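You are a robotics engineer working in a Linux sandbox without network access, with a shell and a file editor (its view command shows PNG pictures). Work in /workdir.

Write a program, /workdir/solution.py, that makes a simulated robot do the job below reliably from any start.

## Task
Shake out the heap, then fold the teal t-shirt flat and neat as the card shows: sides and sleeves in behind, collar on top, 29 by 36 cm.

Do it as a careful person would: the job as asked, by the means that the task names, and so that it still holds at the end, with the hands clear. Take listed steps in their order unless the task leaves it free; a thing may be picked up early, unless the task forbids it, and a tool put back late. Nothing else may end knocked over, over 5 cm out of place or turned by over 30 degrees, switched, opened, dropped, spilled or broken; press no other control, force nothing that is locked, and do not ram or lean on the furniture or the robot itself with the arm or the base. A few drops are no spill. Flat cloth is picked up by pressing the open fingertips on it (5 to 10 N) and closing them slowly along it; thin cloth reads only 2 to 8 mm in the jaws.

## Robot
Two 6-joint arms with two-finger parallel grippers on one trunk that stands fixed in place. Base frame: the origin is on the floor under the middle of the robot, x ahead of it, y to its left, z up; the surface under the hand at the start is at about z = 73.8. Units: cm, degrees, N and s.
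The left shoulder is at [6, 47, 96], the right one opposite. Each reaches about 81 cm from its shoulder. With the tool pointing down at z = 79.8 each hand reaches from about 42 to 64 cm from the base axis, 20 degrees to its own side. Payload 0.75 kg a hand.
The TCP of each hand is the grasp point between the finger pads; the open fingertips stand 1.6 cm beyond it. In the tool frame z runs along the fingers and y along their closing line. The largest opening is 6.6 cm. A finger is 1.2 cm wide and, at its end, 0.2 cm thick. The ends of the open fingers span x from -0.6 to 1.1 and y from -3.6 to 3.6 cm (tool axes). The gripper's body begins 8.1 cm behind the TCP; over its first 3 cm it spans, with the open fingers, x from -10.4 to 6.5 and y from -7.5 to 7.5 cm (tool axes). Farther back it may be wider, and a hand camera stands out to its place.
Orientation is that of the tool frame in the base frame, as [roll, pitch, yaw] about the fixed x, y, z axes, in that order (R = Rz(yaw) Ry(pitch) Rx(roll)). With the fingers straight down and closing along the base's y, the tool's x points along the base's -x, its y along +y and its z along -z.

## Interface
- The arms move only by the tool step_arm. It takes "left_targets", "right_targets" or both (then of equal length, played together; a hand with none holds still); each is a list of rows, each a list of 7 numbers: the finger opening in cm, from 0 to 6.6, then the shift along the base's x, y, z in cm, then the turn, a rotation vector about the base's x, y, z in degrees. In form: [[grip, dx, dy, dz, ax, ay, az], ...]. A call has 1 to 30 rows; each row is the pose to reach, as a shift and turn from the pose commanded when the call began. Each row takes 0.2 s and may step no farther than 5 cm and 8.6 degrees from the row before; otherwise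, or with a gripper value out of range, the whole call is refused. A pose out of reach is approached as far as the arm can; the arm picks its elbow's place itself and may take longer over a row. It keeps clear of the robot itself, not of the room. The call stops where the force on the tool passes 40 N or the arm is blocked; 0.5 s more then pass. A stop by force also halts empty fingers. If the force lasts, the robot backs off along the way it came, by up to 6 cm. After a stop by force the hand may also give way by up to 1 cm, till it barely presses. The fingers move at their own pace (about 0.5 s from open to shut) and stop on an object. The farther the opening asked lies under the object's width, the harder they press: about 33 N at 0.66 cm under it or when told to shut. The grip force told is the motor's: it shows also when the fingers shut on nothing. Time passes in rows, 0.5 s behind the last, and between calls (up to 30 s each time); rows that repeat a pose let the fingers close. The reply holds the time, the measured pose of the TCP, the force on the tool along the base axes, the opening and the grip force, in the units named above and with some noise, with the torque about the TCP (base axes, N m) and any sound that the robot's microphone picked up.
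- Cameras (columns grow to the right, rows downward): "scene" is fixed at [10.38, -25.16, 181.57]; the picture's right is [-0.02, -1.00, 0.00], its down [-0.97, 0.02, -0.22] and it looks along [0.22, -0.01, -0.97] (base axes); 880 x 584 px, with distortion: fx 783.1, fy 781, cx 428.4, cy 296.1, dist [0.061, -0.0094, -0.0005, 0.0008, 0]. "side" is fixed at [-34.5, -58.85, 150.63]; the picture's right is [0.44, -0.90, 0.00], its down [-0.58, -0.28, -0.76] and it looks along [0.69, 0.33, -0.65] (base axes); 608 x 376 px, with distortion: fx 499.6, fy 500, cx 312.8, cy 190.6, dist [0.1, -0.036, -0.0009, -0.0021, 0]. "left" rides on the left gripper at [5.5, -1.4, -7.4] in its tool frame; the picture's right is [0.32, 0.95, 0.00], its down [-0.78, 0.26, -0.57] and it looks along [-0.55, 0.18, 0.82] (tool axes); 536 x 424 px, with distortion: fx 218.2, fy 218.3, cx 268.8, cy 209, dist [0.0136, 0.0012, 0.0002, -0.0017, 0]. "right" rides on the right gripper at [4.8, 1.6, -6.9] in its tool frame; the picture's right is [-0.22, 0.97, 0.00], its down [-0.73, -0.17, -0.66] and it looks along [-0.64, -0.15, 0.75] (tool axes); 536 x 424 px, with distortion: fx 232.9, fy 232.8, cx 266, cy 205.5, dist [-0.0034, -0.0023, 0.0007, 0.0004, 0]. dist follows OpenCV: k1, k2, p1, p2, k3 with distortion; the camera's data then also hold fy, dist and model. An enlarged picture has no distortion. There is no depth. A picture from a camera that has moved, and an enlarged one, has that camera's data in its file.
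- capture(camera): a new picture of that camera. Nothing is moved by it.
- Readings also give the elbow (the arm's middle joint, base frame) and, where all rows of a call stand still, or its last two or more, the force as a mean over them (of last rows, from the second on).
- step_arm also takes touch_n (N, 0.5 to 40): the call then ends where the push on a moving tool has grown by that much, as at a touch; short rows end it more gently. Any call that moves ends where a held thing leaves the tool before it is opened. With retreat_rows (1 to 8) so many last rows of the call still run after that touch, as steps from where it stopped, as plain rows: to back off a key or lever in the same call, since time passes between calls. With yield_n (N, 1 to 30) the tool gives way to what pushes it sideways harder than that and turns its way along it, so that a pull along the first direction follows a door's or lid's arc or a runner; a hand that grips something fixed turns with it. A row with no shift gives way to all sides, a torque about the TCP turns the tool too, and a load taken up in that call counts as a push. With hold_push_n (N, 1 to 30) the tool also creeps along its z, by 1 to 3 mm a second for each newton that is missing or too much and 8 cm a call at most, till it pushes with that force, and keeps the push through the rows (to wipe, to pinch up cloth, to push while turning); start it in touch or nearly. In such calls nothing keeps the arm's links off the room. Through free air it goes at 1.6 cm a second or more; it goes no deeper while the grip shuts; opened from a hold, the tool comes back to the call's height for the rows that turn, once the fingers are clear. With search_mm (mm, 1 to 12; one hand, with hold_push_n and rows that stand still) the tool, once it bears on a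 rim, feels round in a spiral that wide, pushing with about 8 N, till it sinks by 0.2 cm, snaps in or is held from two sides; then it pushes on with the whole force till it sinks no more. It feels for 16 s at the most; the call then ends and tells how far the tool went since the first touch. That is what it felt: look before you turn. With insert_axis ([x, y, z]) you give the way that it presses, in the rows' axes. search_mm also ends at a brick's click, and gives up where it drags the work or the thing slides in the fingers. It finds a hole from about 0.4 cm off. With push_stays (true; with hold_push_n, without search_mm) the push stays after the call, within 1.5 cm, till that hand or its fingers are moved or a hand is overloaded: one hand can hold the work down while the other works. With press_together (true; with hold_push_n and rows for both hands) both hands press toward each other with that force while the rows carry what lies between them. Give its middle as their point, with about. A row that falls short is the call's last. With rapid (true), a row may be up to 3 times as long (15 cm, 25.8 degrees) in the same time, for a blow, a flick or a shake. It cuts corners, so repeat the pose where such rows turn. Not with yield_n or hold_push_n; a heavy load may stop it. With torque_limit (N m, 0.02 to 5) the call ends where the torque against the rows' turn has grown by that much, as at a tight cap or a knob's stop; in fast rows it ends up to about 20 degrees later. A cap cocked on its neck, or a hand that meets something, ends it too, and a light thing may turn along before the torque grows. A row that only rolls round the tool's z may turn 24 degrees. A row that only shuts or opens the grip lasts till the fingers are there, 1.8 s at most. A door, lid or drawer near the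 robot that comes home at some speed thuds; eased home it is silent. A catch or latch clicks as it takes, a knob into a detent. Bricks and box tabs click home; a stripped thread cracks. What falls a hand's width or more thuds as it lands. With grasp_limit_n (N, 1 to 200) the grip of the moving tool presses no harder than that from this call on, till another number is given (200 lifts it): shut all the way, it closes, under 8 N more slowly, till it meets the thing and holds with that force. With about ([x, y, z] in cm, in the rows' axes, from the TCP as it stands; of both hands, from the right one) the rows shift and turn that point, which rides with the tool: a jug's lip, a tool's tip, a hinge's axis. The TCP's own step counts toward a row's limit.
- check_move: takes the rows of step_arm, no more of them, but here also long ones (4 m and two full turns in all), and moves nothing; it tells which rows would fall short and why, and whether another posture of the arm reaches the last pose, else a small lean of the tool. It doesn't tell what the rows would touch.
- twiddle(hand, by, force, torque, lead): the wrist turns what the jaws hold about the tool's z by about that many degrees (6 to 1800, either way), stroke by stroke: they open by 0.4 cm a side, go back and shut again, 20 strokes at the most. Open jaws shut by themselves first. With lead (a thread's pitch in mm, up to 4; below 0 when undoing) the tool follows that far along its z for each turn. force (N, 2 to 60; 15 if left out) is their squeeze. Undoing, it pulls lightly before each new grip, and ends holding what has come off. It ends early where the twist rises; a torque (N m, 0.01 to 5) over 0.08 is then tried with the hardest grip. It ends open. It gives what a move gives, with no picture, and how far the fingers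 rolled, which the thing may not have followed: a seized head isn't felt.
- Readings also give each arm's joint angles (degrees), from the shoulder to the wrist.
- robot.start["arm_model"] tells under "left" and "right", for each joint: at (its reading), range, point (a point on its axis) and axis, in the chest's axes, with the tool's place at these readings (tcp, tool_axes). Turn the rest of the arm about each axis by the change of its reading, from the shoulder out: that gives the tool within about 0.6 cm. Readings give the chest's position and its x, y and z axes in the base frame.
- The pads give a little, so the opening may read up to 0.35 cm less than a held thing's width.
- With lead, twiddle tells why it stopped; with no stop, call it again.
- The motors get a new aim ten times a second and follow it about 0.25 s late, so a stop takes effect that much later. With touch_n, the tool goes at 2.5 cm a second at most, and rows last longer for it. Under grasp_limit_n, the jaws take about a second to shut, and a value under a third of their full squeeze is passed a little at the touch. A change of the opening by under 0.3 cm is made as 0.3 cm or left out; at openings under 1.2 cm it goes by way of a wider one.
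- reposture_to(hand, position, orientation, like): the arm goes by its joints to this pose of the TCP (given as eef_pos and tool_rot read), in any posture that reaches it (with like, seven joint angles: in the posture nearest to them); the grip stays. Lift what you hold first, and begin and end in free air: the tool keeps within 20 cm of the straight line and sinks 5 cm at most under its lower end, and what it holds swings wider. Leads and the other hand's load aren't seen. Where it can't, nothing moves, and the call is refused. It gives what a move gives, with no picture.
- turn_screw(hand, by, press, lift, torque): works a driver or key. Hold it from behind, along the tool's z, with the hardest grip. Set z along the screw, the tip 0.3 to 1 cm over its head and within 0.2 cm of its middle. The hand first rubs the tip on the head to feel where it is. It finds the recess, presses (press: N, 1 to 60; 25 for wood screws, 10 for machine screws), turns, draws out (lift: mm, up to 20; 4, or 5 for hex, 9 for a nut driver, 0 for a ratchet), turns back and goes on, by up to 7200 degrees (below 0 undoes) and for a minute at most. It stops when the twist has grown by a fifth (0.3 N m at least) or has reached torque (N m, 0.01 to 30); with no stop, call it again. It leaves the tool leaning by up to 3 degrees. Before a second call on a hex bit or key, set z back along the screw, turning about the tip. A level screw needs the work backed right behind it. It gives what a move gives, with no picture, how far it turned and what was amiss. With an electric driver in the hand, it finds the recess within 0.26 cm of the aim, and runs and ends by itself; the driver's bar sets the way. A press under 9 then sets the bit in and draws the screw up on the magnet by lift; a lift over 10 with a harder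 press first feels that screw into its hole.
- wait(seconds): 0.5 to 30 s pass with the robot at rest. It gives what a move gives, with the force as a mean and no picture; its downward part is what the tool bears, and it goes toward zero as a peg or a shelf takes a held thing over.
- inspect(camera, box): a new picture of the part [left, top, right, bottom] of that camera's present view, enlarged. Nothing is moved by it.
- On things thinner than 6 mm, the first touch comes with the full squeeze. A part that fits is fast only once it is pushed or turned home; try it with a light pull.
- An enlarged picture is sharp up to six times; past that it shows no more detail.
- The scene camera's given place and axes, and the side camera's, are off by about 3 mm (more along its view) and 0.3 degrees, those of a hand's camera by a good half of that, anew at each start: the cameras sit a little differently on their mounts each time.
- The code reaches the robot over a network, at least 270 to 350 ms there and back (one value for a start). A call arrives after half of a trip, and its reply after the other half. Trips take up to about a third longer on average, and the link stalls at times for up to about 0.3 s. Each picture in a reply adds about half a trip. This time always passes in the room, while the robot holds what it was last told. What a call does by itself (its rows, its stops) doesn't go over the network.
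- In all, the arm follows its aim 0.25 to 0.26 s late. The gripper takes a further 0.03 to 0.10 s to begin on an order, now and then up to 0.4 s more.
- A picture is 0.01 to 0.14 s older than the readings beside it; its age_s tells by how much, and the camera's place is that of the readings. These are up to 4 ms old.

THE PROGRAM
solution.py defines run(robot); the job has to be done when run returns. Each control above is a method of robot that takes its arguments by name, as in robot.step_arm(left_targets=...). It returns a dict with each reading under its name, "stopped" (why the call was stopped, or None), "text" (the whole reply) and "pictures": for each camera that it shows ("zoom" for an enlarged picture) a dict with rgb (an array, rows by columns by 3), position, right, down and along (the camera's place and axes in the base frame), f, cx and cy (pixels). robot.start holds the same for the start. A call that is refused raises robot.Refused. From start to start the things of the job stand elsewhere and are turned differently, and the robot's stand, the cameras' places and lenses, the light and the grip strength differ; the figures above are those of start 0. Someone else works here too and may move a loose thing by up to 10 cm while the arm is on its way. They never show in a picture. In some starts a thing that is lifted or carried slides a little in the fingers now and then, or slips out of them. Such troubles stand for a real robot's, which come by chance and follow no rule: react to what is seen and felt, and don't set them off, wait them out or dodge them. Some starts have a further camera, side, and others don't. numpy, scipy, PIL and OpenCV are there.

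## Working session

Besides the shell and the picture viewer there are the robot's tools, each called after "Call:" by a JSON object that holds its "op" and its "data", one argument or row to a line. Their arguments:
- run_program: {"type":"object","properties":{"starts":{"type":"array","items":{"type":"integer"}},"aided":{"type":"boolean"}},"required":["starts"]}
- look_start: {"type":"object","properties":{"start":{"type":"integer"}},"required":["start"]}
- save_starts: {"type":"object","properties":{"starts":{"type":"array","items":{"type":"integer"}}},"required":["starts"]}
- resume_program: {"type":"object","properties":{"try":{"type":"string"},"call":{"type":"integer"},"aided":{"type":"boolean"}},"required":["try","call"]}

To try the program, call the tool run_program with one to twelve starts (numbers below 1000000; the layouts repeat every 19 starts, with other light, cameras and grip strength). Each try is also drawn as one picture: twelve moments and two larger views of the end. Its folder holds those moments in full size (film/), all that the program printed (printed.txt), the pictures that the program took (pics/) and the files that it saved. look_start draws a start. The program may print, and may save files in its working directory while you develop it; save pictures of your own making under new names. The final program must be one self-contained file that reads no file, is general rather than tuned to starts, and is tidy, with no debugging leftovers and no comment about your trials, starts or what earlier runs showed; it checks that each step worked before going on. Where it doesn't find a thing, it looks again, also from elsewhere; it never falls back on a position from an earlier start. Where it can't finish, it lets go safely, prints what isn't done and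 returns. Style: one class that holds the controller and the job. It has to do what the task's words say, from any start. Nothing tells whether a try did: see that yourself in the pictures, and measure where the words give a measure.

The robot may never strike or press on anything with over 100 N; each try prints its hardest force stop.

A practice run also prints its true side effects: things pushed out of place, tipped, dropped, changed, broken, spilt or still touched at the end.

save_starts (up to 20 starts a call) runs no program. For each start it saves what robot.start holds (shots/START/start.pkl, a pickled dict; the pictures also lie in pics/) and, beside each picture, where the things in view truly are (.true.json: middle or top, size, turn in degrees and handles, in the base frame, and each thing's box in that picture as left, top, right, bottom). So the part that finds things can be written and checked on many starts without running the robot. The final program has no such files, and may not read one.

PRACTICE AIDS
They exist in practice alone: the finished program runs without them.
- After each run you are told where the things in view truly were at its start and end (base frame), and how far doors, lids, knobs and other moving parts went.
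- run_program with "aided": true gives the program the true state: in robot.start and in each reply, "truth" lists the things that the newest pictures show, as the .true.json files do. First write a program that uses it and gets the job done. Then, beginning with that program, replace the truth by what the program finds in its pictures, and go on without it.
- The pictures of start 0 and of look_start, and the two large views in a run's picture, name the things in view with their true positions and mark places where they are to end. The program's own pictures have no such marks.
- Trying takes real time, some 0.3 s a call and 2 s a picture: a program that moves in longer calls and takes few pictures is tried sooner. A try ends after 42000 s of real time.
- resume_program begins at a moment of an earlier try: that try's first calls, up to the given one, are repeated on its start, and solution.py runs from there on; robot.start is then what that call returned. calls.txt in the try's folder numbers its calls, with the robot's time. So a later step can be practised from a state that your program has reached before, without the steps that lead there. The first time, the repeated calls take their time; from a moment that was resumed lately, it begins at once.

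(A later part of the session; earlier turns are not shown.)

View /workdir/view/a.png

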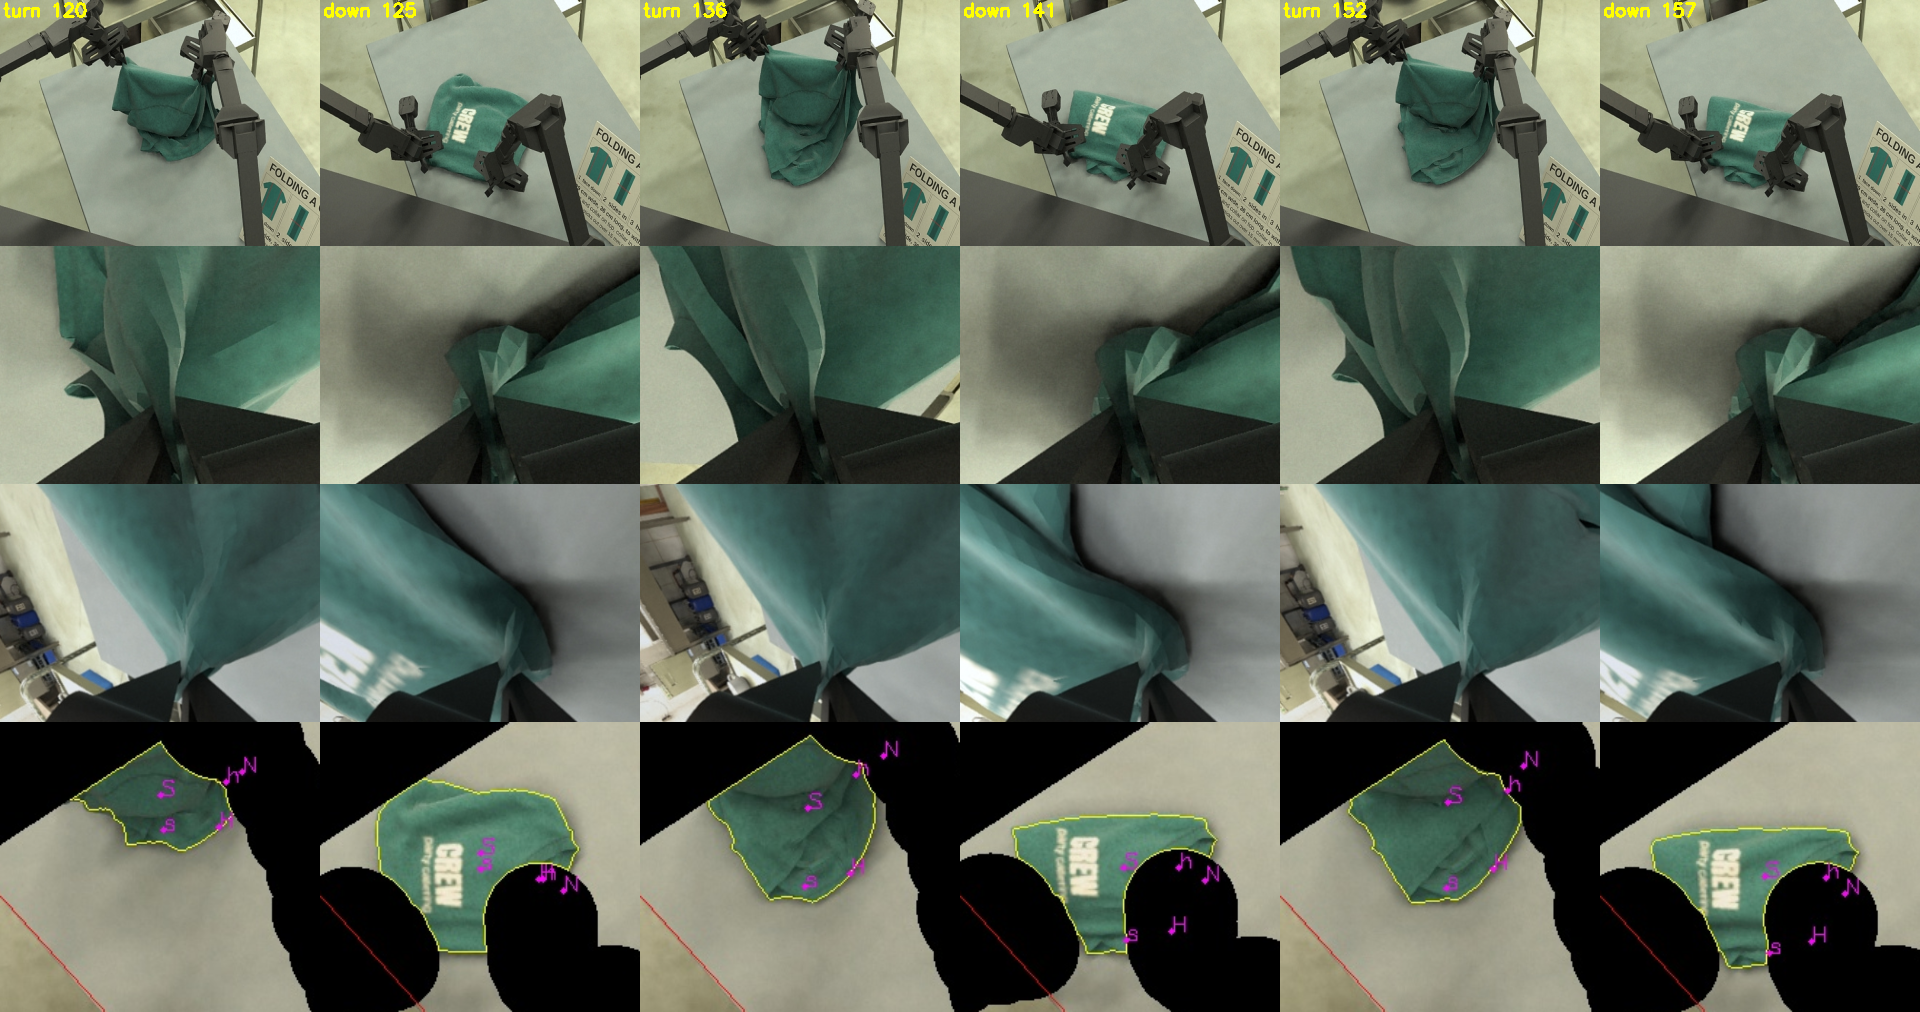

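View /workdir/view/b.png

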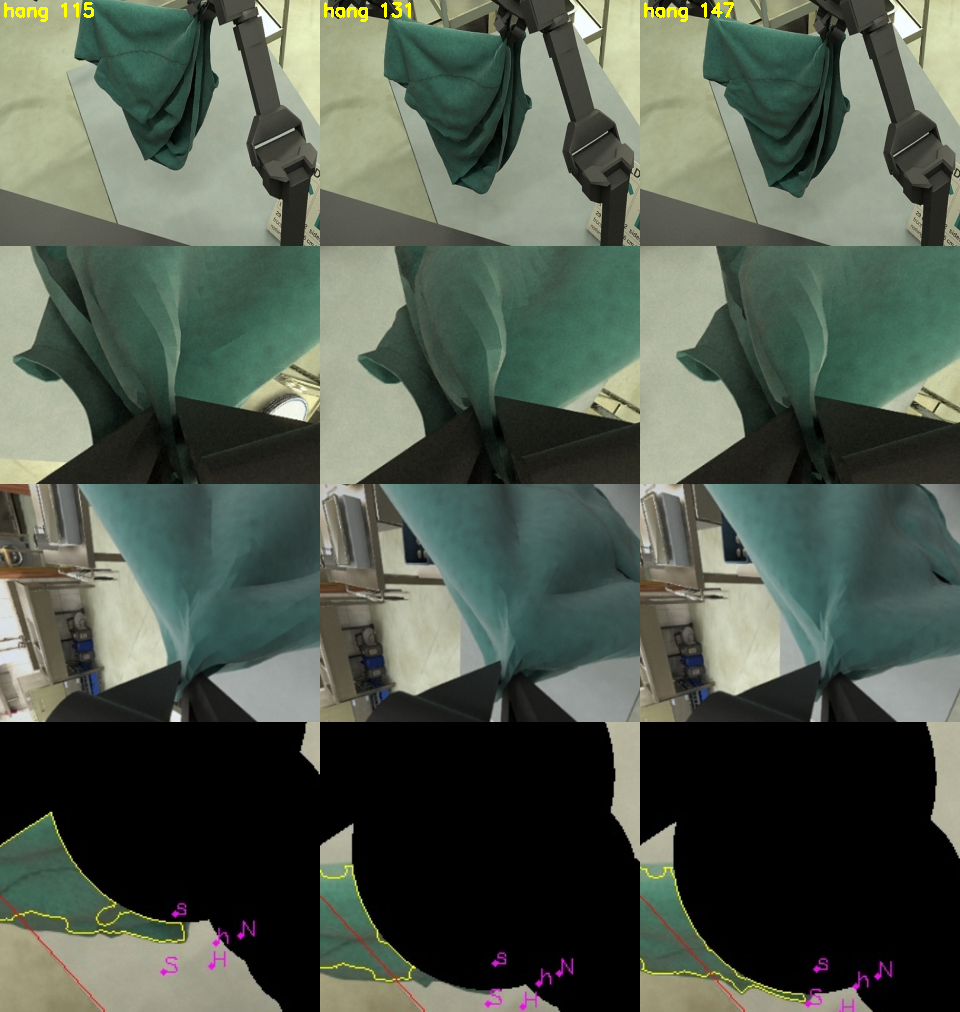

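```bash
cd /workdir && ls && ls src dev && wc -l src/* && cat build.py && cat src/a_head.py && cat src/b_motion.py
```

```text
build.py
dev
geo.py
lg.sh
mont.py
pics
runs
sheet.py
shots
solution.py
src
src_028
src_033
st.sh
start0
topv.py
view
dev:
at.py
cardrect.py
col.py
core.py
e10.py
e11.py
e12.py
e13.py
e14.py
e15.py
e16.py
e17.py
e18.py
e2.py
e3.py
e4.py
e5.py
e6.py
e7.py
e8.py
e9.py
ed.py
ends.py
fin.py
flat.py
lay.py
lib.py
looks.py
mock.py
mock2.py
opens.py
pinches.py
relief.py
s1.py
s2.py
s_full.py
search.py
swaps.py
t_col.py
t_cor.py
t_cov.py
t_dry.py
t_print.py
t_room.py
t_teal.py
tab.py
tables.pkl

src:
a_head.py
b_motion.py
c_vision.py
d_unfold.py
devwrap.py
e_fold.py
z_tail.py
  148 src/a_head.py
  292 src/b_motion.py
  236 src/c_vision.py
  168 src/d_unfold.py
  127 src/devwrap.py
   91 src/e_fold.py
   15 src/z_tail.py
 1077 total
"""build.py final | build.py dev [SCRIPT [RUN CALL]]"""
import sys, glob, re, os
core=''.join(open(f).read() for f in sorted(glob.glob('/workdir/src/?_*.py')))
open('/workdir/dev/core.py','w').write(core)
if sys.argv[1]=='dev':
    script=sys.argv[2] if len(sys.argv)>2 else 's.work()'
    if os.path.exists(script): script=open(script).read()
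    st=None
    if len(sys.argv)>3:
        L=[eval(l[6:]) for l in open('/workdir/runs/%s/log.txt'%sys.argv[3]) if l.startswith('STATE')]
        n=int(sys.argv[4]); st=([l for l in L if l['n']<=n] or L[:1])[-1]; st['n']=n
    core+=open('/workdir/src/devwrap.py').read()+'\n\nRESUME = %r\nSCRIPT = %r\n'%(st,script)
if sys.argv[1]!='core': open('/workdir/solution.py','w').write(core)
"""Shakes out a heaped t-shirt and folds it to 29 by 36 cm, front and collar on top.

Lengths are in cm, angles in degrees, places in the robot's base frame.
"""
import itertools
import re

import cv2
import numpy as np
from scipy import ndimage, optimize
from scipy.spatial.transform import Rotation

HANDS = ("left", "right")
OTHER = {"left": "right", "right": "left"}
SIDE = {"left": 1, "right": -1}
OPEN = 6.6
FINGERTIP = 1.6
UPPER_ARM, HAND_LENGTH = 30.3, 20.0
TABLE_REACH = 71.0
TABLE_WIDTH, PLATE_FRONT = 70.0, 18.0
MIDDLE = np.array([45.0, -7.0])
UP = np.array([0.0, 0.0, 1.0])
FINGERS_DOWN = Rotation.from_euler("xyz", [180, 0, 180], degrees=True)

WIDTH, LENGTH, TOLERANCE = 29.0, 36.0, 2.5
HEM_WIDTH, SHIRT_LENGTH, SLEEVE_SPAN, SLEEVES_TO_HEM = 47.5, 68.5, 69.0, 55.0
PRINT_TO_CREASE, HELD_LINE, LEAD = 16.1, 11.2, 9.5

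CARD_WIDTH, CARD_DEPTH, CARD_HEIGHT = 36.0, 10.5, 19.6

# The table is mapped from above: rows run toward the robot, columns to its right.
MAP_CORNER, MAP_SCALE, MAP_SHAPE = np.array([105.0, 60.0]), 4, (400, 520)
GRID = MAP_CORNER - np.moveaxis(np.indices(MAP_SHAPE), 0, -1) / MAP_SCALE


class Setback(Exception):
    """A step did not work; the job has to go back to an earlier one."""


def norm(v):
    return np.linalg.norm(v, axis=-1)


def unit(v):
    return np.asarray(v, float) / max(norm(v), 1e-9)


def heading(v):
    return float(np.degrees(np.arctan2(v[1], v[0])))


def along(angle):
    return np.stack([np.cos(np.radians(angle)), np.sin(np.radians(angle))], -1)


def frame(angle):
    """The rows are the directions ahead and to the left."""
    return along(np.array([angle, angle + 90.0]))


def wrap(angle, period=360.0):
    return (angle + period / 2) % period - period / 2


def at_height(xy, z):
    xy = np.asarray(xy, float)[..., :2]
    return np.concatenate([xy, np.zeros_like(xy[..., :1]) + np.asarray(z)[..., None]], -1)


def attitude(azimuth, tilt=0.0, spin=0.0):
    """Fingers leaning by tilt toward azimuth, and spun about their own axis."""
    return Rotation.from_euler("ZYZ", [azimuth, -tilt, spin], degrees=True) * FINGERS_DOWN


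def disc(radius):
    size = 2 * round(radius * MAP_SCALE) + 1
    return cv2.getStructuringElement(cv2.MORPH_ELLIPSE, (size, size))


def largest(mask):
    count, labels, stats, _ = cv2.connectedComponentsWithStats(mask.astype(np.uint8))
    return labels == 1 + np.argmax(stats[1:, 4]) if count > 1 else np.zeros(mask.shape, bool)


def sample(image, pixels):
    """An image's values at (column, row) places."""
    pixels = np.asarray(pixels, float)
    values = ndimage.map_coordinates(image, pixels.reshape(-1, 2).T[::-1], np.float32, order=1, mode="nearest")
    return values.reshape(pixels.shape[:-1]).astype(float)


def lookup(table_map, xy):
    return sample(table_map, ((MAP_CORNER - xy) * MAP_SCALE)[..., ::-1])


def project(camera, points):
    """Pixels of points in a picture, and whether they fall inside it."""
    offset = points - camera["position"]
    depth = offset @ camera["along"]
    x, y = (np.clip(offset @ camera[axis] / np.maximum(depth, 1e-3), -1.7, 1.7) for axis in ("right", "down"))
    r2 = x * x + y * y
    k1, k2, p1, p2, k3 = np.zeros(5) if camera.get("dist") is None else camera["dist"]
    radial = 1 + r2 * (k1 + r2 * (k2 + r2 * k3))
    column = camera["cx"] + camera["f"] * (x * radial + 2 * p1 * x * y + p2 * (r2 + 2 * x * x))
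    row = camera["cy"] + (camera.get("fy") or camera["f"]) * (y * radial + p1 * (r2 + 2 * y * y) + 2 * p2 * x * y)
    rows, columns = camera["rgb"].shape[:2]
    inside = (depth > 1) & (1 + 3 * k1 * r2 + 5 * k2 * r2 ** 2 > 0.2)
    inside &= (column > 1) & (column < columns - 2) & (row > 1) & (row < rows - 2)
    return np.stack([column, row], -1), inside


def tints(rgb):
    """How red and how blue each pixel is against its green."""
    logs = np.log(cv2.GaussianBlur(rgb.astype(np.float32), (0, 0), 0.8) + 4)
    return logs[..., 0] - logs[..., 1], logs[..., 2] - logs[..., 1]


def card_likeness(camera):
    """Positive where a picture shows lettered cream paper, negative elsewhere."""
    warm = cv2.GaussianBlur(camera["red"] / 2 - camera["blue"], (0, 0), 1.5)
    light = np.log(camera["rgb"][..., 0] + np.float32(4))
    light -= np.median(light[(abs(warm) < 0.03) & (light > np.percentile(light, 35))])
    paper = cv2.morphologyEx(light, cv2.MORPH_CLOSE, np.ones((5, 5)))
    cream = (warm > 0.05) & (paper > -0.1)
    cream &= cv2.blur((cream & (paper - light > 0.15)).astype(np.float32), (31, 31)) > 0.04
    return cream - np.float32(0.35)


def shortfall(margin, wanted, weight=1.0):
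    return weight * np.maximum(wanted - margin, 0) ** 2


class ShirtFolder:
    def __init__(self, robot):
        self.robot = robot
        self.reading = robot.start
        self.shoulder = {hand: np.array([6.0, 47.0 * SIDE[hand], 96.0]) for hand in HANDS}
        self.aim, self.turn, self.grip = {}, {}, {hand: OPEN for hand in HANDS}
        self.adopt_pose(HANDS)
        self.twist = dict.fromkeys(HANDS, 0.0)
        self.table, self.touches = 73.8, []
        self.grey = {}
        self.camera_skew = {hand: np.zeros(3) for hand in HANDS}
        self.viewpoints = itertools.cycle((0, 8, -8))
        self.edges = self.card = None
        self.on_table = self.off_card = self.access = None
        self.shirt = self.known = self.lettering = None

    # ---------------------------------------------------------------- moving the arms

    def call(self, control, **arguments):
        reply = getattr(self.robot, control)(**arguments)
        if "left_eef_pos" in reply:
            self.reading = reply
        return reply

    def measured_pose(self, hand):
        return (np.array(self.reading[hand + "_eef_pos"], float),
                Rotation.from_euler("xyz", self.reading[hand + "_tool_rot"], degrees=True))

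    def adopt_pose(self, hands):
        for hand in hands:
            self.aim[hand], self.turn[hand] = self.measured_pose(hand)

    def azimuth(self, hand, place):
        return heading(np.asarray(place)[:2] - self.shoulder[hand][:2])

    def facing(self, hand, place, turn):
        """The way that a hand would face if its fingers were brought upright."""
        azimuth = self.azimuth(hand, place)
        fingers = turn.apply(UP)
        tilt = np.degrees(np.arctan2(fingers[:2] @ along(azimuth), -fingers[2]))
        closing = (attitude(azimuth, tilt).inv() * turn).apply([0, 1.0, 0])
        return azimuth + np.degrees(np.arctan2(closing[0], closing[1]))

    def posture(self, hand, place, fingers):
        """The angles at shoulder, elbow and wrist that put the TCP at a place, for each direction of the fingers."""
        wrist = place - HAND_LENGTH * fingers - self.shoulder[hand]
        out = np.maximum(norm(wrist[..., :2]), 1e-6)
        bend = np.arccos(np.minimum(norm(wrist) / (2 * UPPER_ARM), 1))
        slope = np.arctan2(out, wrist[..., 2])
        forearm, under = (at_height(wrist[..., :2] * (np.sin(angle) / out)[..., None], np.cos(angle))
                          for angle in (slope + bend, slope + bend + np.pi / 2))
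        wrist_bend = np.arccos(np.clip((forearm * fingers).sum(-1), -1, 1)) * np.sign((under * fingers).sum(-1))
        return np.degrees([slope - bend, 2 * bend, wrist_bend])

    def reaches(self, hand, place, fingers):
        shoulder, elbow, wrist = self.posture(hand, place, fingers)
        return (shoulder < 79) & (elbow > 26) & (wrist > 17) & (wrist < 120)

    def rows_needed(self, hand, start, end, rapid):
        """How many rows a step between two poses takes. An outstretched arm is slow to lift."""
        longest, widest = (14, 20) if rapid else (4.5, 8)
        shift, out = end[0] - start[0], norm((end[0] - self.shoulder[hand])[:2])
        before, after = (self.posture(hand, pose[0], pose[1].apply(UP))[0] for pose in (start, end))
        return 1 + int(max(norm(shift) / longest, np.degrees((end[1] * start[1].inv()).magnitude()) / widest,
                           abs(shift[2]) / np.interp(out, [50, 60], [14, 5]), (before - after) / np.interp(out, [54, 60, 68], [30, 10, 5])))

    def tilts(self, hand, place, toward=None):
        """The tilts of the fingers with which a place is reached."""
        tilts = np.arange(0, np.clip(43 + 4 * (place[2] - self.table - 3), 43, 134))
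        way = along(self.azimuth(hand, place) if toward is None else toward)
        fingers = at_height(np.sin(np.radians(tilts))[:, None] * way, -np.cos(np.radians(tilts)))
        tilts = tilts[self.reaches(hand, place, fingers)]
        return tilts[tilts - np.arange(len(tilts)) == tilts[0]] if len(tilts) else tilts

    def track(self, hand, legs, counts):
        """One hand's rows along the legs. Where a leg names no rotation, the fingers hang as upright as they can."""
        places, facings = [self.aim[hand]], [self.facing(hand, self.aim[hand], self.turn[hand])]
        grips, fixed = [self.grip[hand]], {0: self.turn[hand]}
        for leg, count in zip(legs, counts):
            place, turn, grip = (*leg.get(hand, (places[-1], fixed.get(len(places) - 1))), None, None)[:3]
            if isinstance(turn, Rotation):
                fixed[len(places) - 1 + count], turn = turn, self.facing(hand, place, turn)
            places += list(np.linspace(places[-1], place, count + 1)[1:])
            facings += list(np.linspace(facings[-1], facings[-1] if turn is None else turn, count + 1)[1:])
            grip = grips[-1] if grip is None else grip
            grips += list(np.linspace(grips[-1] if min(grip, grips[-1]) > 0 else grip, grip, count + 1)[1:])
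        spans = []
        for row in range(len(places)):
            place = places[row]
            for _ in range(60):
                tilts = self.tilts(hand, place)
                if len(tilts):
                    break
                place = place + 0.5 * unit((self.shoulder[hand] - place) * [1, 1, place[2] > self.shoulder[hand][2]])
            spans.append(tilts[[0, -1]] if len(tilts) else (0, 0))
            if row not in fixed:
                places[row] = place
        least, most = np.transpose(spans)
        rows = np.arange(len(places))
        tilts = np.minimum((least - 6.0 * abs(rows[:, None] - rows)).max(1), most)
        azimuths = [self.azimuth(hand, place) for place in places]
        turns = [attitude(azimuth, tilt, facing - azimuth) for azimuth, tilt, facing in zip(azimuths, tilts, facings)]
        track, first = [], 0
        for count in counts:
            last = first + count
            start, end = (fixed.get(row, turns[row]) for row in (first, last))
            direct = first in fixed and last in fixed and (end * start.inv()).magnitude() < 0.5
            extra = [(start * turns[first].inv()).as_rotvec(), (end * turns[last].inv()).as_rotvec()]
            for row in range(first + 1, last + 1):
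                share = (row - first) / count
                if direct:
                    turn = Rotation.from_rotvec(share * (end * start.inv()).as_rotvec()) * start
                else:
                    turn = Rotation.from_rotvec(extra[0] + share * (extra[1] - extra[0])) * turns[row]
                track.append((places[row], turn, grips[row]))
            first = last
        return track

    def move(self, *legs, **options):
        """Moves through legs. A leg gives hands their (place, facing or rotation, grip), and may set
        the length of a row ("step") or the least number of rows ("rows")."""
        hands = [hand for hand in HANDS if any(hand in leg for leg in legs)]
        now = {hand: (self.aim[hand], self.facing(hand, self.aim[hand], self.turn[hand])) for hand in hands}
        counts = []
        for leg in legs:
            count = leg.get("rows", 1)
            for hand in set(hands) & set(leg):
                place, turn = (*leg[hand], None)[:2]
                facing = self.facing(hand, place, turn) if isinstance(turn, Rotation) else turn
                facing = now[hand][1] if facing is None else facing
                count = max(count, norm(place - now[hand][0]) / leg.get("step", 8), abs(facing - now[hand][1]) / 14)
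                now[hand] = place, facing
            counts.append(int(np.ceil(count)))
        tracks = {hand: self.track(hand, legs, counts) for hand in hands}
        options.setdefault("rapid", "hold_push_n" not in options)
        options.setdefault("grasp_limit_n", 200)
        rows, before = [], {hand: (self.aim[hand], self.turn[hand]) for hand in hands}
        for row in range(sum(counts)):
            after = {hand: tracks[hand][row] for hand in hands}
            shift = {hand: after[hand][0] - before[hand][0] for hand in hands}
            swing = {hand: (after[hand][1] * before[hand][1].inv()).as_rotvec() for hand in hands}
            parts = max(self.rows_needed(hand, before[hand], after[hand], options["rapid"]) for hand in hands)
            for share in np.arange(1, parts + 1) / parts:
                rows.append({hand: (before[hand][0] + share * shift[hand],
                                    Rotation.from_rotvec(share * swing[hand]) * before[hand][1],
                                    after[hand][2]) for hand in hands})
            before = after
        self.play(rows, options)

    def play(self, rows, options):
        """Sends rows to the robot, and goes on behind any row that falls short."""
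        while rows:
            part = rows[:30]
            targets = {hand + "_targets": [[float(np.clip(grip, 0, OPEN)), *map(float, place - self.aim[hand]),
                                            *map(float, (turn * self.turn[hand].inv()).as_rotvec(degrees=True))]
                                           for place, turn, grip in (row[hand] for row in part)] for hand in part[0]}
            reply = self.call("step_arm", **targets, **options)
            short = dict(re.findall(r"(left|right) hand out of reach, approached as far as the arm can: rows? (\d+)", reply["text"]))
            ended = re.findall(r"row (\d+)", reply["stopped"] or "") or list(short.values()) or [len(part)]
            done = int(np.clip(max(map(int, ended)), 1, len(part)))
            for hand, pose in part[done - 1].items():
                self.aim[hand], self.turn[hand], self.grip[hand] = pose
            astray = part[0] if reply["stopped"] else short
            self.adopt_pose(astray)
            if reply["stopped"] and "left the tool" not in reply["stopped"]:
                raise Setback(reply["stopped"])
            rows = rows[done:]
            if astray and rows:
                return self.move(*({**row, "step": 14} for row in rows[min(2, len(rows) - 1):]), **options)

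    def above(self, xy, height):
        return at_height(xy, self.table + height)

    def lookout(self, hand):
        """Where a hand is out of the way and its camera sees the table."""
        return self.above([48, 48 * SIDE[hand] - 4], 44), attitude(-80 * SIDE[hand], 22), OPEN

    def withdraw(self, hands=HANDS):
        inward = {hand: self.aim[hand] + 0.05 * (self.shoulder[hand] - self.aim[hand]) for hand in hands}
        return ({hand: (at_height(inward[hand], max(self.aim[hand][2], self.table + 28)),) for hand in hands},
                {**{hand: self.lookout(hand) for hand in hands}, "step": 10})

    def pair(self, centre, way, span, height, lean=None, **leg):
        """A leg with the hands span apart across the direction way, turned to that line as they took the cloth.
        With lean, the fingers point ahead by that angle, but never straight along the forearm."""
        for hand in HANDS:
            place = self.above(centre + SIDE[hand] * span / 2 * along(way + 90), height)
            azimuth = self.azimuth(hand, place)
            turn = np.clip(way - 90 * SIDE[hand] + self.twist[hand], azimuth - 125, azimuth + 125)
            if lean:
                toward = azimuth + SIDE[hand] * max(SIDE[hand] * (way - azimuth), 34)
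                turn = attitude(toward, lean, turn - toward)
            leg[hand] = place, turn
        return leg

    def sweep(self, origin, way, *stations, lean=None):
        """Legs for both hands through (ahead of origin, height, span, step) stations."""
        return [self.pair(origin + ahead * along(way), way, span, height, lean, step=step) for ahead, height, span, step in stations]

    def drape(self, start, way, span, length, height):
        """Legs that trail a hanging length of cloth onto the table from start on, till the hands are down at height.
        They run ahead of it, so that it is dragged a little and drawn out flat."""
        drops = np.linspace(0, length - height, 2 + int((length - height) / 6.2))
        stations = [(drop + LEAD * (1 - np.exp(-drop / 6)), length - drop, span, 4.5) for drop in drops]
        return [self.pair(start, way, span, length + 6, step=7), {"rows": 3}, *self.sweep(start, way, *stations)]

    # ---------------------------------------------------------------- holding cloth

    def fingertips_at(self, hand, xy, facing):
        """The pose with both fingertips on the table at xy, facing as nearly that way as reach allows."""
        azimuth = self.azimuth(hand, xy)
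        for toward in np.linspace(facing, azimuth, 11):
            tilts = self.tilts(hand, self.above(xy + along(azimuth), 0.3), toward)
            if len(tilts) > 8:
                break
        turn = attitude(toward, min(tilts[0] + min(tilts[0], 3), tilts[-1]) if len(tilts) else 42)
        return self.above(xy, 0) - FINGERTIP * turn.apply(UP), turn

    def seat(self, poses, openings, stop=1.2):
        """Sets open fingers down on the table, pressing lightly. On the way each hand's camera corrects its aim."""
        def hover(height, **leg):
            return {hand: (place + height * UP, turn, openings[hand]) for hand, (place, turn) in poses.items()} | leg

        far = max(norm((self.aim[hand] - poses[hand][0])[:2]) for hand in poses) > 8
        approach = [{hand: (place + 24 * UP, self.facing(hand, place, turn), openings[hand])
                     for hand, (place, turn) in poses.items()} | {"step": 10}, hover(stop + 7, step=6)] if far else []
        self.move(*approach, hover(stop + 3, step=3))
        poses = {hand: (place + at_height(self.offset_seen(hand, place[:2]), 0), turn) for hand, (place, turn) in poses.items()}
        self.move(hover(stop + 2), hover(stop, step=1))
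        for _ in range(6):
            self.adopt_pose(poses)
            before = dict(self.aim)
            self.move({hand: (at_height(place, self.aim[hand][2]), turn) for hand, (place, turn) in poses.items()},
                      {"rows": 7}, hold_push_n=5)
            self.adopt_pose(poses)
            if all(before[hand][2] - self.aim[hand][2] < (2.0 if self.reading[hand + "_force"][2] > 3.2 else 0.3) for hand in poses):
                break

    def pinch(self, spots, opening=4.0):
        """Pinches up flat cloth near its outline with one hand or both; spots gives each its (xy, facing)."""
        for attempt in range(3):
            self.seat({hand: self.fingertips_at(hand, *spot) for hand, spot in spots.items()},
                      dict.fromkeys(spots, opening + 0.7 * attempt), 1.2 if self.touches else 2.0)
            self.touches += [(self.aim[hand] + FINGERTIP * self.turn[hand].apply(UP))[2] - 0.25 for hand in spots]
            self.table = float(np.median(self.touches))
            self.shut({hand: -0.3 * UP for hand in spots}, 6)
            empty = [hand for hand in spots if not self.holds(hand)]
            if len(empty) != 1 or attempt == 2:
                break
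            xy, facing = spots[empty[0]]
            self.look_closely(empty[0], xy)
            spots = {empty[0]: (self.rim_spot(empty[0], xy), facing)}
        self.check_hold(spots)

    def pinch_both(self, spots):
        arms = [np.linspace(self.shoulder[hand][:2], spots[hand], 30) for hand in HANDS]
        if norm(arms[0][:, None] - arms[1]).min() < 14 or any(lookup(self.access[hand], spots[hand]) < -1 for hand in HANDS):
            raise Setback("the shirt's corners lie out of reach")
        self.pinch({hand: (spots[hand], self.azimuth(hand, spots[hand])) for hand in HANDS})

    def shut(self, shifts, rows, **options):
        """Closes seated fingers slowly, while each hand goes on by its shift, and lifts them a little."""
        goals = {hand: self.aim[hand] + shift for hand, shift in shifts.items()}
        self.move({hand: (goals[hand], self.turn[hand], 1.5) for hand in goals} | {"rows": rows},
                  {hand: (goals[hand] - 0.1 * UP, self.turn[hand], 0) for hand in goals},
                  {hand: (goals[hand] + 0.3 * UP, self.turn[hand]) for hand in goals} | {"rows": 4}, rapid=False, **options)
        self.adopt_pose(goals)
        self.move({hand: (self.aim[hand] + 5 * UP, self.turn[hand]) for hand in goals} | {"step": 1.7})
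        for gentle in (12, 17, 7):
            slack = [hand for hand in goals if self.holds(hand) and self.reading[hand + "_grip_force"] < 18]
            for limit in (gentle, 200) if slack else ():
                self.move({hand: (self.aim[hand], self.turn[hand]) for hand in slack}, grasp_limit_n=limit)

    def holds(self, hand):
        return self.grip[hand] == 0 and self.reading[hand + "_gripper_width"] > 0.06

    def check_hold(self, hands=HANDS):
        for hand in hands:
            if not self.holds(hand):
                raise Setback(f"the {hand} hand has no cloth in it")

    def note_hold(self):
        """Notes how the hands are turned to the line between them, and tells its centre, way and span."""
        line = (self.aim["left"] - self.aim["right"])[:2]
        way = wrap(heading(line) - 90)
        for hand in HANDS:
            self.twist[hand] = self.facing(hand, self.aim[hand], self.turn[hand]) - way + 90 * SIDE[hand]
        return self.aim["right"][:2] + line / 2, way, norm(line)

    def tension(self):
        line = unit(self.aim["left"] - self.aim["right"])
        return (np.array(self.reading["right_force"]) - self.reading["left_force"]) @ line / 2

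    def let_go(self, out=2.0, hands=HANDS):
        """Opens the hands, slips them off the cloth outward and takes them to their lookouts."""
        line = unit((self.aim["left"] - self.aim["right"]) * [1, 1, 0])
        self.move({hand: (self.aim[hand] + 0.3 * SIDE[hand] * line, self.turn[hand], 3.5) for hand in hands} | {"rows": 3},
                  {hand: (self.aim[hand] + out * SIDE[hand] * line + 3 * UP,) for hand in hands} | {"step": 2},
                  *self.withdraw(hands))

    def put_down(self):
        """Brings whatever is held back to the middle of the table, and the hands to their lookouts."""
        for hand in sorted(HANDS, key=self.holds):
            if self.holds(hand) and not self.holds(OTHER[hand]):
                self.move({hand: (at_height(self.aim[hand], max(self.aim[hand][2], self.table + 50)),)},
                          {hand: (self.above(MIDDLE, 70), self.azimuth(hand, MIDDLE))}, {hand: (self.above(MIDDLE, 9),), "step": 6})
            if self.grip[hand] < OPEN or norm(self.aim[hand] - self.lookout(hand)[0]) > 3:
                self.let_go(0, [hand])
```

```bash
cd /workdir && cat src/c_vision.py
```

```text
    # ---------------------------------------------------------------- seeing

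    def picture(self, name):
        """A new picture, with how much like the shirt each of its pixels is."""
        camera = dict(self.call("capture", camera=name)["pictures"][name], name=name)
        for key in ("position", "right", "down", "along"):
            camera[key] = np.asarray(camera[key], float)
        red, blue = tints(camera["rgb"])
        if name not in self.grey:
            pixels, inside = project(camera, self.above(GRID[120:320:4, 200:360:4], 0))
            self.grey[name] = [float(np.percentile(sample(tint, pixels[inside]), 60)) for tint in (red, blue)]
        camera["red"], camera["blue"] = red - self.grey[name][0], blue - self.grey[name][1]
        threshold = np.interp(camera["rgb"][..., 1], [170, 230], [0.24, 0.13])
        camera["teal"] = np.clip(-1.9 - 2.4 * camera["red"] / threshold, 0, 1) * (abs(camera["blue"]) < 0.25) * (red < -0.05)
        return camera

    def view(self, camera, points, skew=None):
        """Pixels of points in a picture, and whether it shows them unhidden by the robot."""
        name = camera["name"]
        if name in HANDS:
            tcp, turn = self.measured_pose(name)
            skew = self.camera_skew[name] if skew is None else skew
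            points = tcp + (points - tcp) @ Rotation.from_rotvec(skew, degrees=True).as_matrix()
        pixels, seen = project(camera, points)
        rays = points - camera["position"]
        rays /= norm(rays)[..., None]
        if name in HANDS:
            eye, rays = turn.inv().apply(camera["position"] - tcp), rays @ turn.as_matrix()
            gap = self.reading[name + "_gripper_width"] / 2
            for plane, end in ((2.2, -2.5), (1.2, 2.1), (-0.9, 2.1), (-2.2, -2.5)):
                hit = eye + rays * (plane - eye[0]) / np.minimum(rays[..., :1], -1e-3)
                aside, ahead = abs(hit[..., 1]) - gap, hit[..., 2]
                seen &= ~((ahead < end) & (aside > -0.4) & (aside < 2 - 0.6 * ahead)) & (ahead > -7)
        else:
            for hand in HANDS:
                tcp, turn = self.measured_pose(hand)
                elbow, wrist = np.array(self.reading[hand + "_elbow"]), tcp - HAND_LENGTH * turn.apply(UP)
                links = [(self.shoulder[hand], elbow, 7), (elbow, wrist, 5.5), (wrist, tcp, 5),
                         (tcp + turn.apply([-5, 0, -10]), tcp + turn.apply([1, 0, -10]), 8.5)]
                for start, end, radius in links:
                    for ball in np.linspace(start, end, 2 + int(norm(end - start) / 6)) - camera["position"]:
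                        seen &= ball @ ball - (rays @ ball) ** 2 > radius ** 2
        return pixels, seen

    def align(self, camera, shirt, known):
        """Finds by how much a hand's camera is turned, from the outline that the scene camera knows."""
        near = known & (cv2.dilate(shirt.astype(np.uint8), disc(10)) > 0) & (self.on_table > 1)
        points, wanted = self.above(GRID[::4, ::4][near[::4, ::4]], 0.8), shirt[::4, ::4][near[::4, ::4]]
        skew = self.camera_skew[camera["name"]]
        for blur in (12, 4, 1.5):
            teal = cv2.GaussianBlur(camera["teal"], (0, 0), blur)
            seen = self.view(camera, points, skew)[1]

            def misfit(trial):
                return np.append(sample(teal, self.view(camera, points[seen], trial)[0]) - wanted[seen], 0.3 * trial)

            skew = optimize.least_squares(lambda trial: misfit(trial - 100), skew + 100, diff_step=1e-3, max_nfev=12).x - 100
        self.camera_skew[camera["name"]] = skew

    def survey(self, names=("scene", *HANDS), height=0.6):
        """Maps the shirt with the scene camera, and with the hands' cameras where that one sees nothing."""
        points = self.above(GRID, height)
        shirt, known = np.zeros(MAP_SHAPE, bool), np.zeros(MAP_SHAPE, bool)
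        self.colours, steepest = np.zeros((*MAP_SHAPE, 3), np.uint8), np.zeros(MAP_SHAPE)
        for name in names:
            camera = self.picture(name)
            if name in HANDS and shirt.sum() > 600 * MAP_SCALE ** 2:
                self.align(camera, shirt, steepest > 1)
            pixels, seen = self.view(camera, points, None if "scene" in names else np.zeros(3))
            rays = camera["position"] - points
            steep = seen * (rays[..., 2] / norm(rays) + (name == "scene")) * (GRID[..., 0] > PLATE_FRONT + 3)
            better = steep > np.maximum(steepest, 0.45)
            shirt[better] = sample(camera["teal"], pixels[better]) > 0.5
            self.colours[better] = cv2.remap(camera["rgb"], pixels.astype(np.float32), None, cv2.INTER_LINEAR)[better]
            steepest[better], known = steep[better], known | better
        whole = cv2.morphologyEx((shirt & (self.off_card > -1)).astype(np.uint8), cv2.MORPH_CLOSE, disc(1.0))
        self.shirt, self.known = ndimage.binary_fill_holes(largest(whole)), known
        green = np.median(self.colours[shirt, 1]) if shirt.any() else 255
        self.lettering = self.shirt & (self.colours[..., 0] > 1.1 * green)

    def look_closely(self, hand, xy):
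        """Maps the shirt round xy with an empty hand's own camera."""
        azimuth = self.azimuth(hand, xy)
        self.move({hand: (at_height(self.aim[hand], max(self.aim[hand][2], self.table + 12)), None, OPEN), "step": 4},
                  {hand: (self.above(xy - 13 * along(azimuth), 15), azimuth)}, {"rows": 2})
        self.survey([hand])

    def offset_seen(self, hand, xy):
        """How far off its mapped place the outline round xy lies, as the hand above it sees it."""
        camera = self.picture(hand)
        near = xy + np.mgrid[-8:8.1:0.4, -8:8.1:0.4].reshape(2, -1).T
        pixels, seen = self.view(camera, self.above(near, 0.5), np.zeros(3))
        seen &= (lookup(self.known, near) > 0.9) & (lookup(self.on_table, near) > 0)
        weights = np.exp(-norm(near[seen] - xy) ** 2 / 32)
        shifts = np.mgrid[-4:4.1:0.2, -4:4.1:0.2].reshape(2, -1).T
        misfit = abs(lookup(self.shirt, near[seen] - shifts[:, None]) - sample(camera["teal"], pixels[seen])) @ weights
        return shifts[np.argmin(misfit + 2.5 * norm(shifts) ** 2)]

    def corner(self, cost):
        """The place on the outline that is the sharpest for its cost."""
        bare = self.known & ~self.shirt
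        rim = self.shirt & ndimage.binary_dilation(bare)
        if not rim.any():
            raise Setback("the shirt's outline was not found")
        filled = 1 - cv2.filter2D(bare.astype(np.float32), -1, disc(6) / disc(6).sum())[rim]
        return GRID[rim][np.argmin(filled + cost(GRID[rim]))]

    def inside(self, tip, depth=2.8):
        """Where to pinch the shirt at a place on its outline."""
        return tip + depth * unit(GRID[self.shirt & (norm(GRID - tip) < 5)].mean(0) - tip)

    def rim_spot(self, hand, xy, depth=2.8):
        """Where a hand can pinch the corner near xy."""
        tip = self.corner(lambda places: 0.04 * norm(places - xy) + shortfall(lookup(self.access[hand], places), 0, 0.05))
        return self.inside(tip, depth)

    def find_tip(self, hand):
        """The shirt's nearest point, if it is in plain view."""
        points = GRID[self.shirt & (self.access[hand] > 0)]
        tip = points[np.argmin(points[:, 0])] if len(points) else None
        return tip if len(points) and self.known[norm(GRID - tip) < 3].all() else None

    def is_hem(self, left, right):
        """Whether the shirt lies as a flat oblong behind these two corners."""
        width = norm(left - right)
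        local = np.mgrid[-6:20, -30:31].reshape(2, -1).T
        margin = np.minimum(local[:, 0], width / 2 - abs(local[:, 1]))
        wrong = lookup(self.shirt, (left + right) / 2 + local @ frame(heading(left - right) - 90)) - (margin > 0)
        return -8 < width - HEM_WIDTH < 5 and abs(wrong[abs(margin) > 2.5]).mean() < 0.06

    def find_print(self, way):
        """The middle of the print's top edge and the direction from collar to hem, which is roughly way."""
        points = GRID[self.lettering & largest(cv2.dilate(self.lettering.astype(np.uint8), disc(1.0)))]
        if len(points) < 30 * MAP_SCALE ** 2:
            return None

        def crispness(trial):
            profile = np.histogram((points - points.mean(0)) @ along(trial), np.arange(-12, 12, 0.02))[0]
            return np.sum(ndimage.gaussian_filter1d(profile.astype(float), 12, order=1) ** 2)

        way = max(way + np.arange(-30, 30, 0.5), key=crispness)
        down, across = frame(way) @ points.T
        top = np.percentile(down, 3)
        ends = np.percentile(across[down < top + 4], [1, 99])
        return [top, ends.mean()] @ frame(way), way

    def reach_of_cloth(self, start, way):
        """How far the shirt goes on from start in the direction way."""
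        steps = np.arange(0, 60, 0.1)
        return float(steps[np.argmax(lookup(self.shirt, start + steps[:, None] * along(way)) < 0.5)])

    def find_edge(self, cameras, start, ways):
        """Finds an edge that passes near start, as (x, y, way), with the bluish table top to its right."""
        offsets, lengths = np.arange(-18, 18, 0.5), np.arange(3, 60, 1.0)
        right = along(ways - 90)[:, None, None]
        line = start + offsets[:, None, None] * right + lengths[:, None] * along(ways)[:, None, None]
        for camera in cameras:
            cool = cv2.GaussianBlur(camera["blue"] - camera["red"] / 2, (0, 0), 1)
            cloth = cv2.dilate(camera["teal"], np.ones((7, 7)))
            (inner, seen), (outer, also) = (self.view(camera, self.above(line + aside * right, 0)) for aside in (1, -1))
            seen &= also & (sample(cloth, inner) + sample(cloth, outer) < 0.2) & (sample(cool, inner) > -0.06)
            score = (np.clip(sample(cool, inner) - sample(cool, outer), -0.05, 0.05) * seen).sum(2) / 0.05
            score = ndimage.uniform_filter1d(score, 3, axis=1)
            if score.max() > 8:
                turn, shift = np.unravel_index(score.argmax(), score.shape)
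                return np.append(start + offsets[shift] * along(ways[turn] - 90), ways[turn])
        raise Setback("an edge of the table was not found")

    def find_card(self, cameras):
        """Finds the card as (far end of its foot, heading of its foot), in scene pictures with the arm in several places."""
        cream = np.max([card_likeness(camera) for camera in cameras], 0)
        back, rise = (a.ravel() for a in np.meshgrid(np.arange(-3.5, CARD_WIDTH, 2.0), np.arange(-0.17, 1, 0.08)))
        sign = np.where((back > 0) & (rise > 0), 1, -1)

        def score(trials):
            foot, way = trials[:, None, :2], trials[:, None, 2]
            xy = foot - back[:, None] * along(way) + (rise * CARD_DEPTH)[:, None] * along(way - 90)
            pixels, seen = project(cameras[0], self.above(xy, rise * CARD_HEIGHT))
            return (sample(cream, pixels) * sign * seen).sum(1)

        best = np.array([48.0, -40.0, 45.0])
        for steps, reach in (((2.5, 2.5, 5), 9), ((0.6, 0.6, 1.2), 5)):
            trials = best + (np.indices([2 * reach + 1] * 3).reshape(3, -1).T - reach) * steps
            scores = score(trials)
            best = trials[scores.argmax()]
        if scores.max() < 15:
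            raise Setback("the card was not found")
        return best

    def map_table(self):
        """Maps how far each place is inside the table's edge, off the card, and within each hand's access."""
        self.on_table = np.min([(GRID - edge[:2]) @ along(edge[2] - 90) for edge in self.edges], 0)
        foot, axes = self.card[:2], np.array([-along(self.card[2]), along(self.card[2] - 90)])
        outside = abs((GRID - foot) @ axes.T - [CARD_WIDTH / 2, 7]) - [CARD_WIDTH / 2, 7]
        self.off_card = norm(np.maximum(outside, 0)) + np.minimum(outside.max(-1), 0)

        def off_board(xy, height):
            local, slope = at_height((xy - foot) @ axes.T, height), np.array([0, CARD_DEPTH, CARD_HEIGHT])
            nearest = np.clip(local @ slope / (slope @ slope), 0, 1)[..., None] * slope
            nearest[..., 0] = np.clip(local[..., 0], 0, CARD_WIDTH)
            return norm(local - nearest)

        self.access = {}
        for hand in HANDS:
            offset = GRID - self.shoulder[hand][:2]
            out = np.maximum(norm(offset), 1)
            tilt = np.radians(np.clip((out - 52) * 2.1, 0, 42))
            margins = [TABLE_REACH - out, out - 28, self.on_table - 2, GRID[..., 0] - np.maximum(26, 6 + 0.37 * abs(offset[..., 1]))]
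            for up_hand, up_arm, radius in ((0, 0, 4), (12, 0, 9), (21, 0, 5), (21, 7, 3)):
                xy = GRID - offset * ((up_hand * np.sin(tilt) + up_arm) / out)[..., None]
                margins.append(off_board(xy, up_hand * np.cos(tilt) + 0.45 * up_arm) - radius)
            self.access[hand] = np.min(margins, 0)

    def find_room(self):
        """Finds the table's edges and the card. Each time it is called, the hands look from another place."""
        shift = next(self.viewpoints)
        place, turn, grip = self.lookout("left")
        self.move(self.withdraw()[0], {"left": (place - [abs(shift), shift, 0], turn, grip),
                                       "right": (self.above([12 + shift, -18], 40), 80.0), "step": 10})
        cameras = [self.picture("scene"), self.picture("left")]
        left = self.find_edge(cameras, np.array([PLATE_FRONT, 0]), np.arange(25, 66, 1.0))
        far = self.find_edge(cameras, left[:2] + TABLE_WIDTH * along(left[2]), left[2:] - 90)
        self.edges = left, far, left + [*TABLE_WIDTH * along(left[2] - 90), 180]
        self.move(self.withdraw()[1])
        self.card = self.find_card([cameras[0], self.picture("scene")])
        self.map_table()

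    def best_place(self, usual, cost):
        """The place and direction near the usual (x, y, way) that suit a lay best. The cost is given a
        function that turns (ahead, left) offsets into places, for all candidates at once."""
        changes = np.mgrid[-12:13, -14:15, -20:21:2].reshape(3, -1).T
        centre, way = usual[:2] + changes[:, :2] * 1.0, usual[2] + changes[:, 2] * 1.0
        costs = cost(lambda ahead, left: centre + ahead * along(way) + left * along(way + 90))
        best = np.argmin(costs + changes ** 2 @ [0.03, 0.03, 0.01])
        return centre[best], way[best]
```

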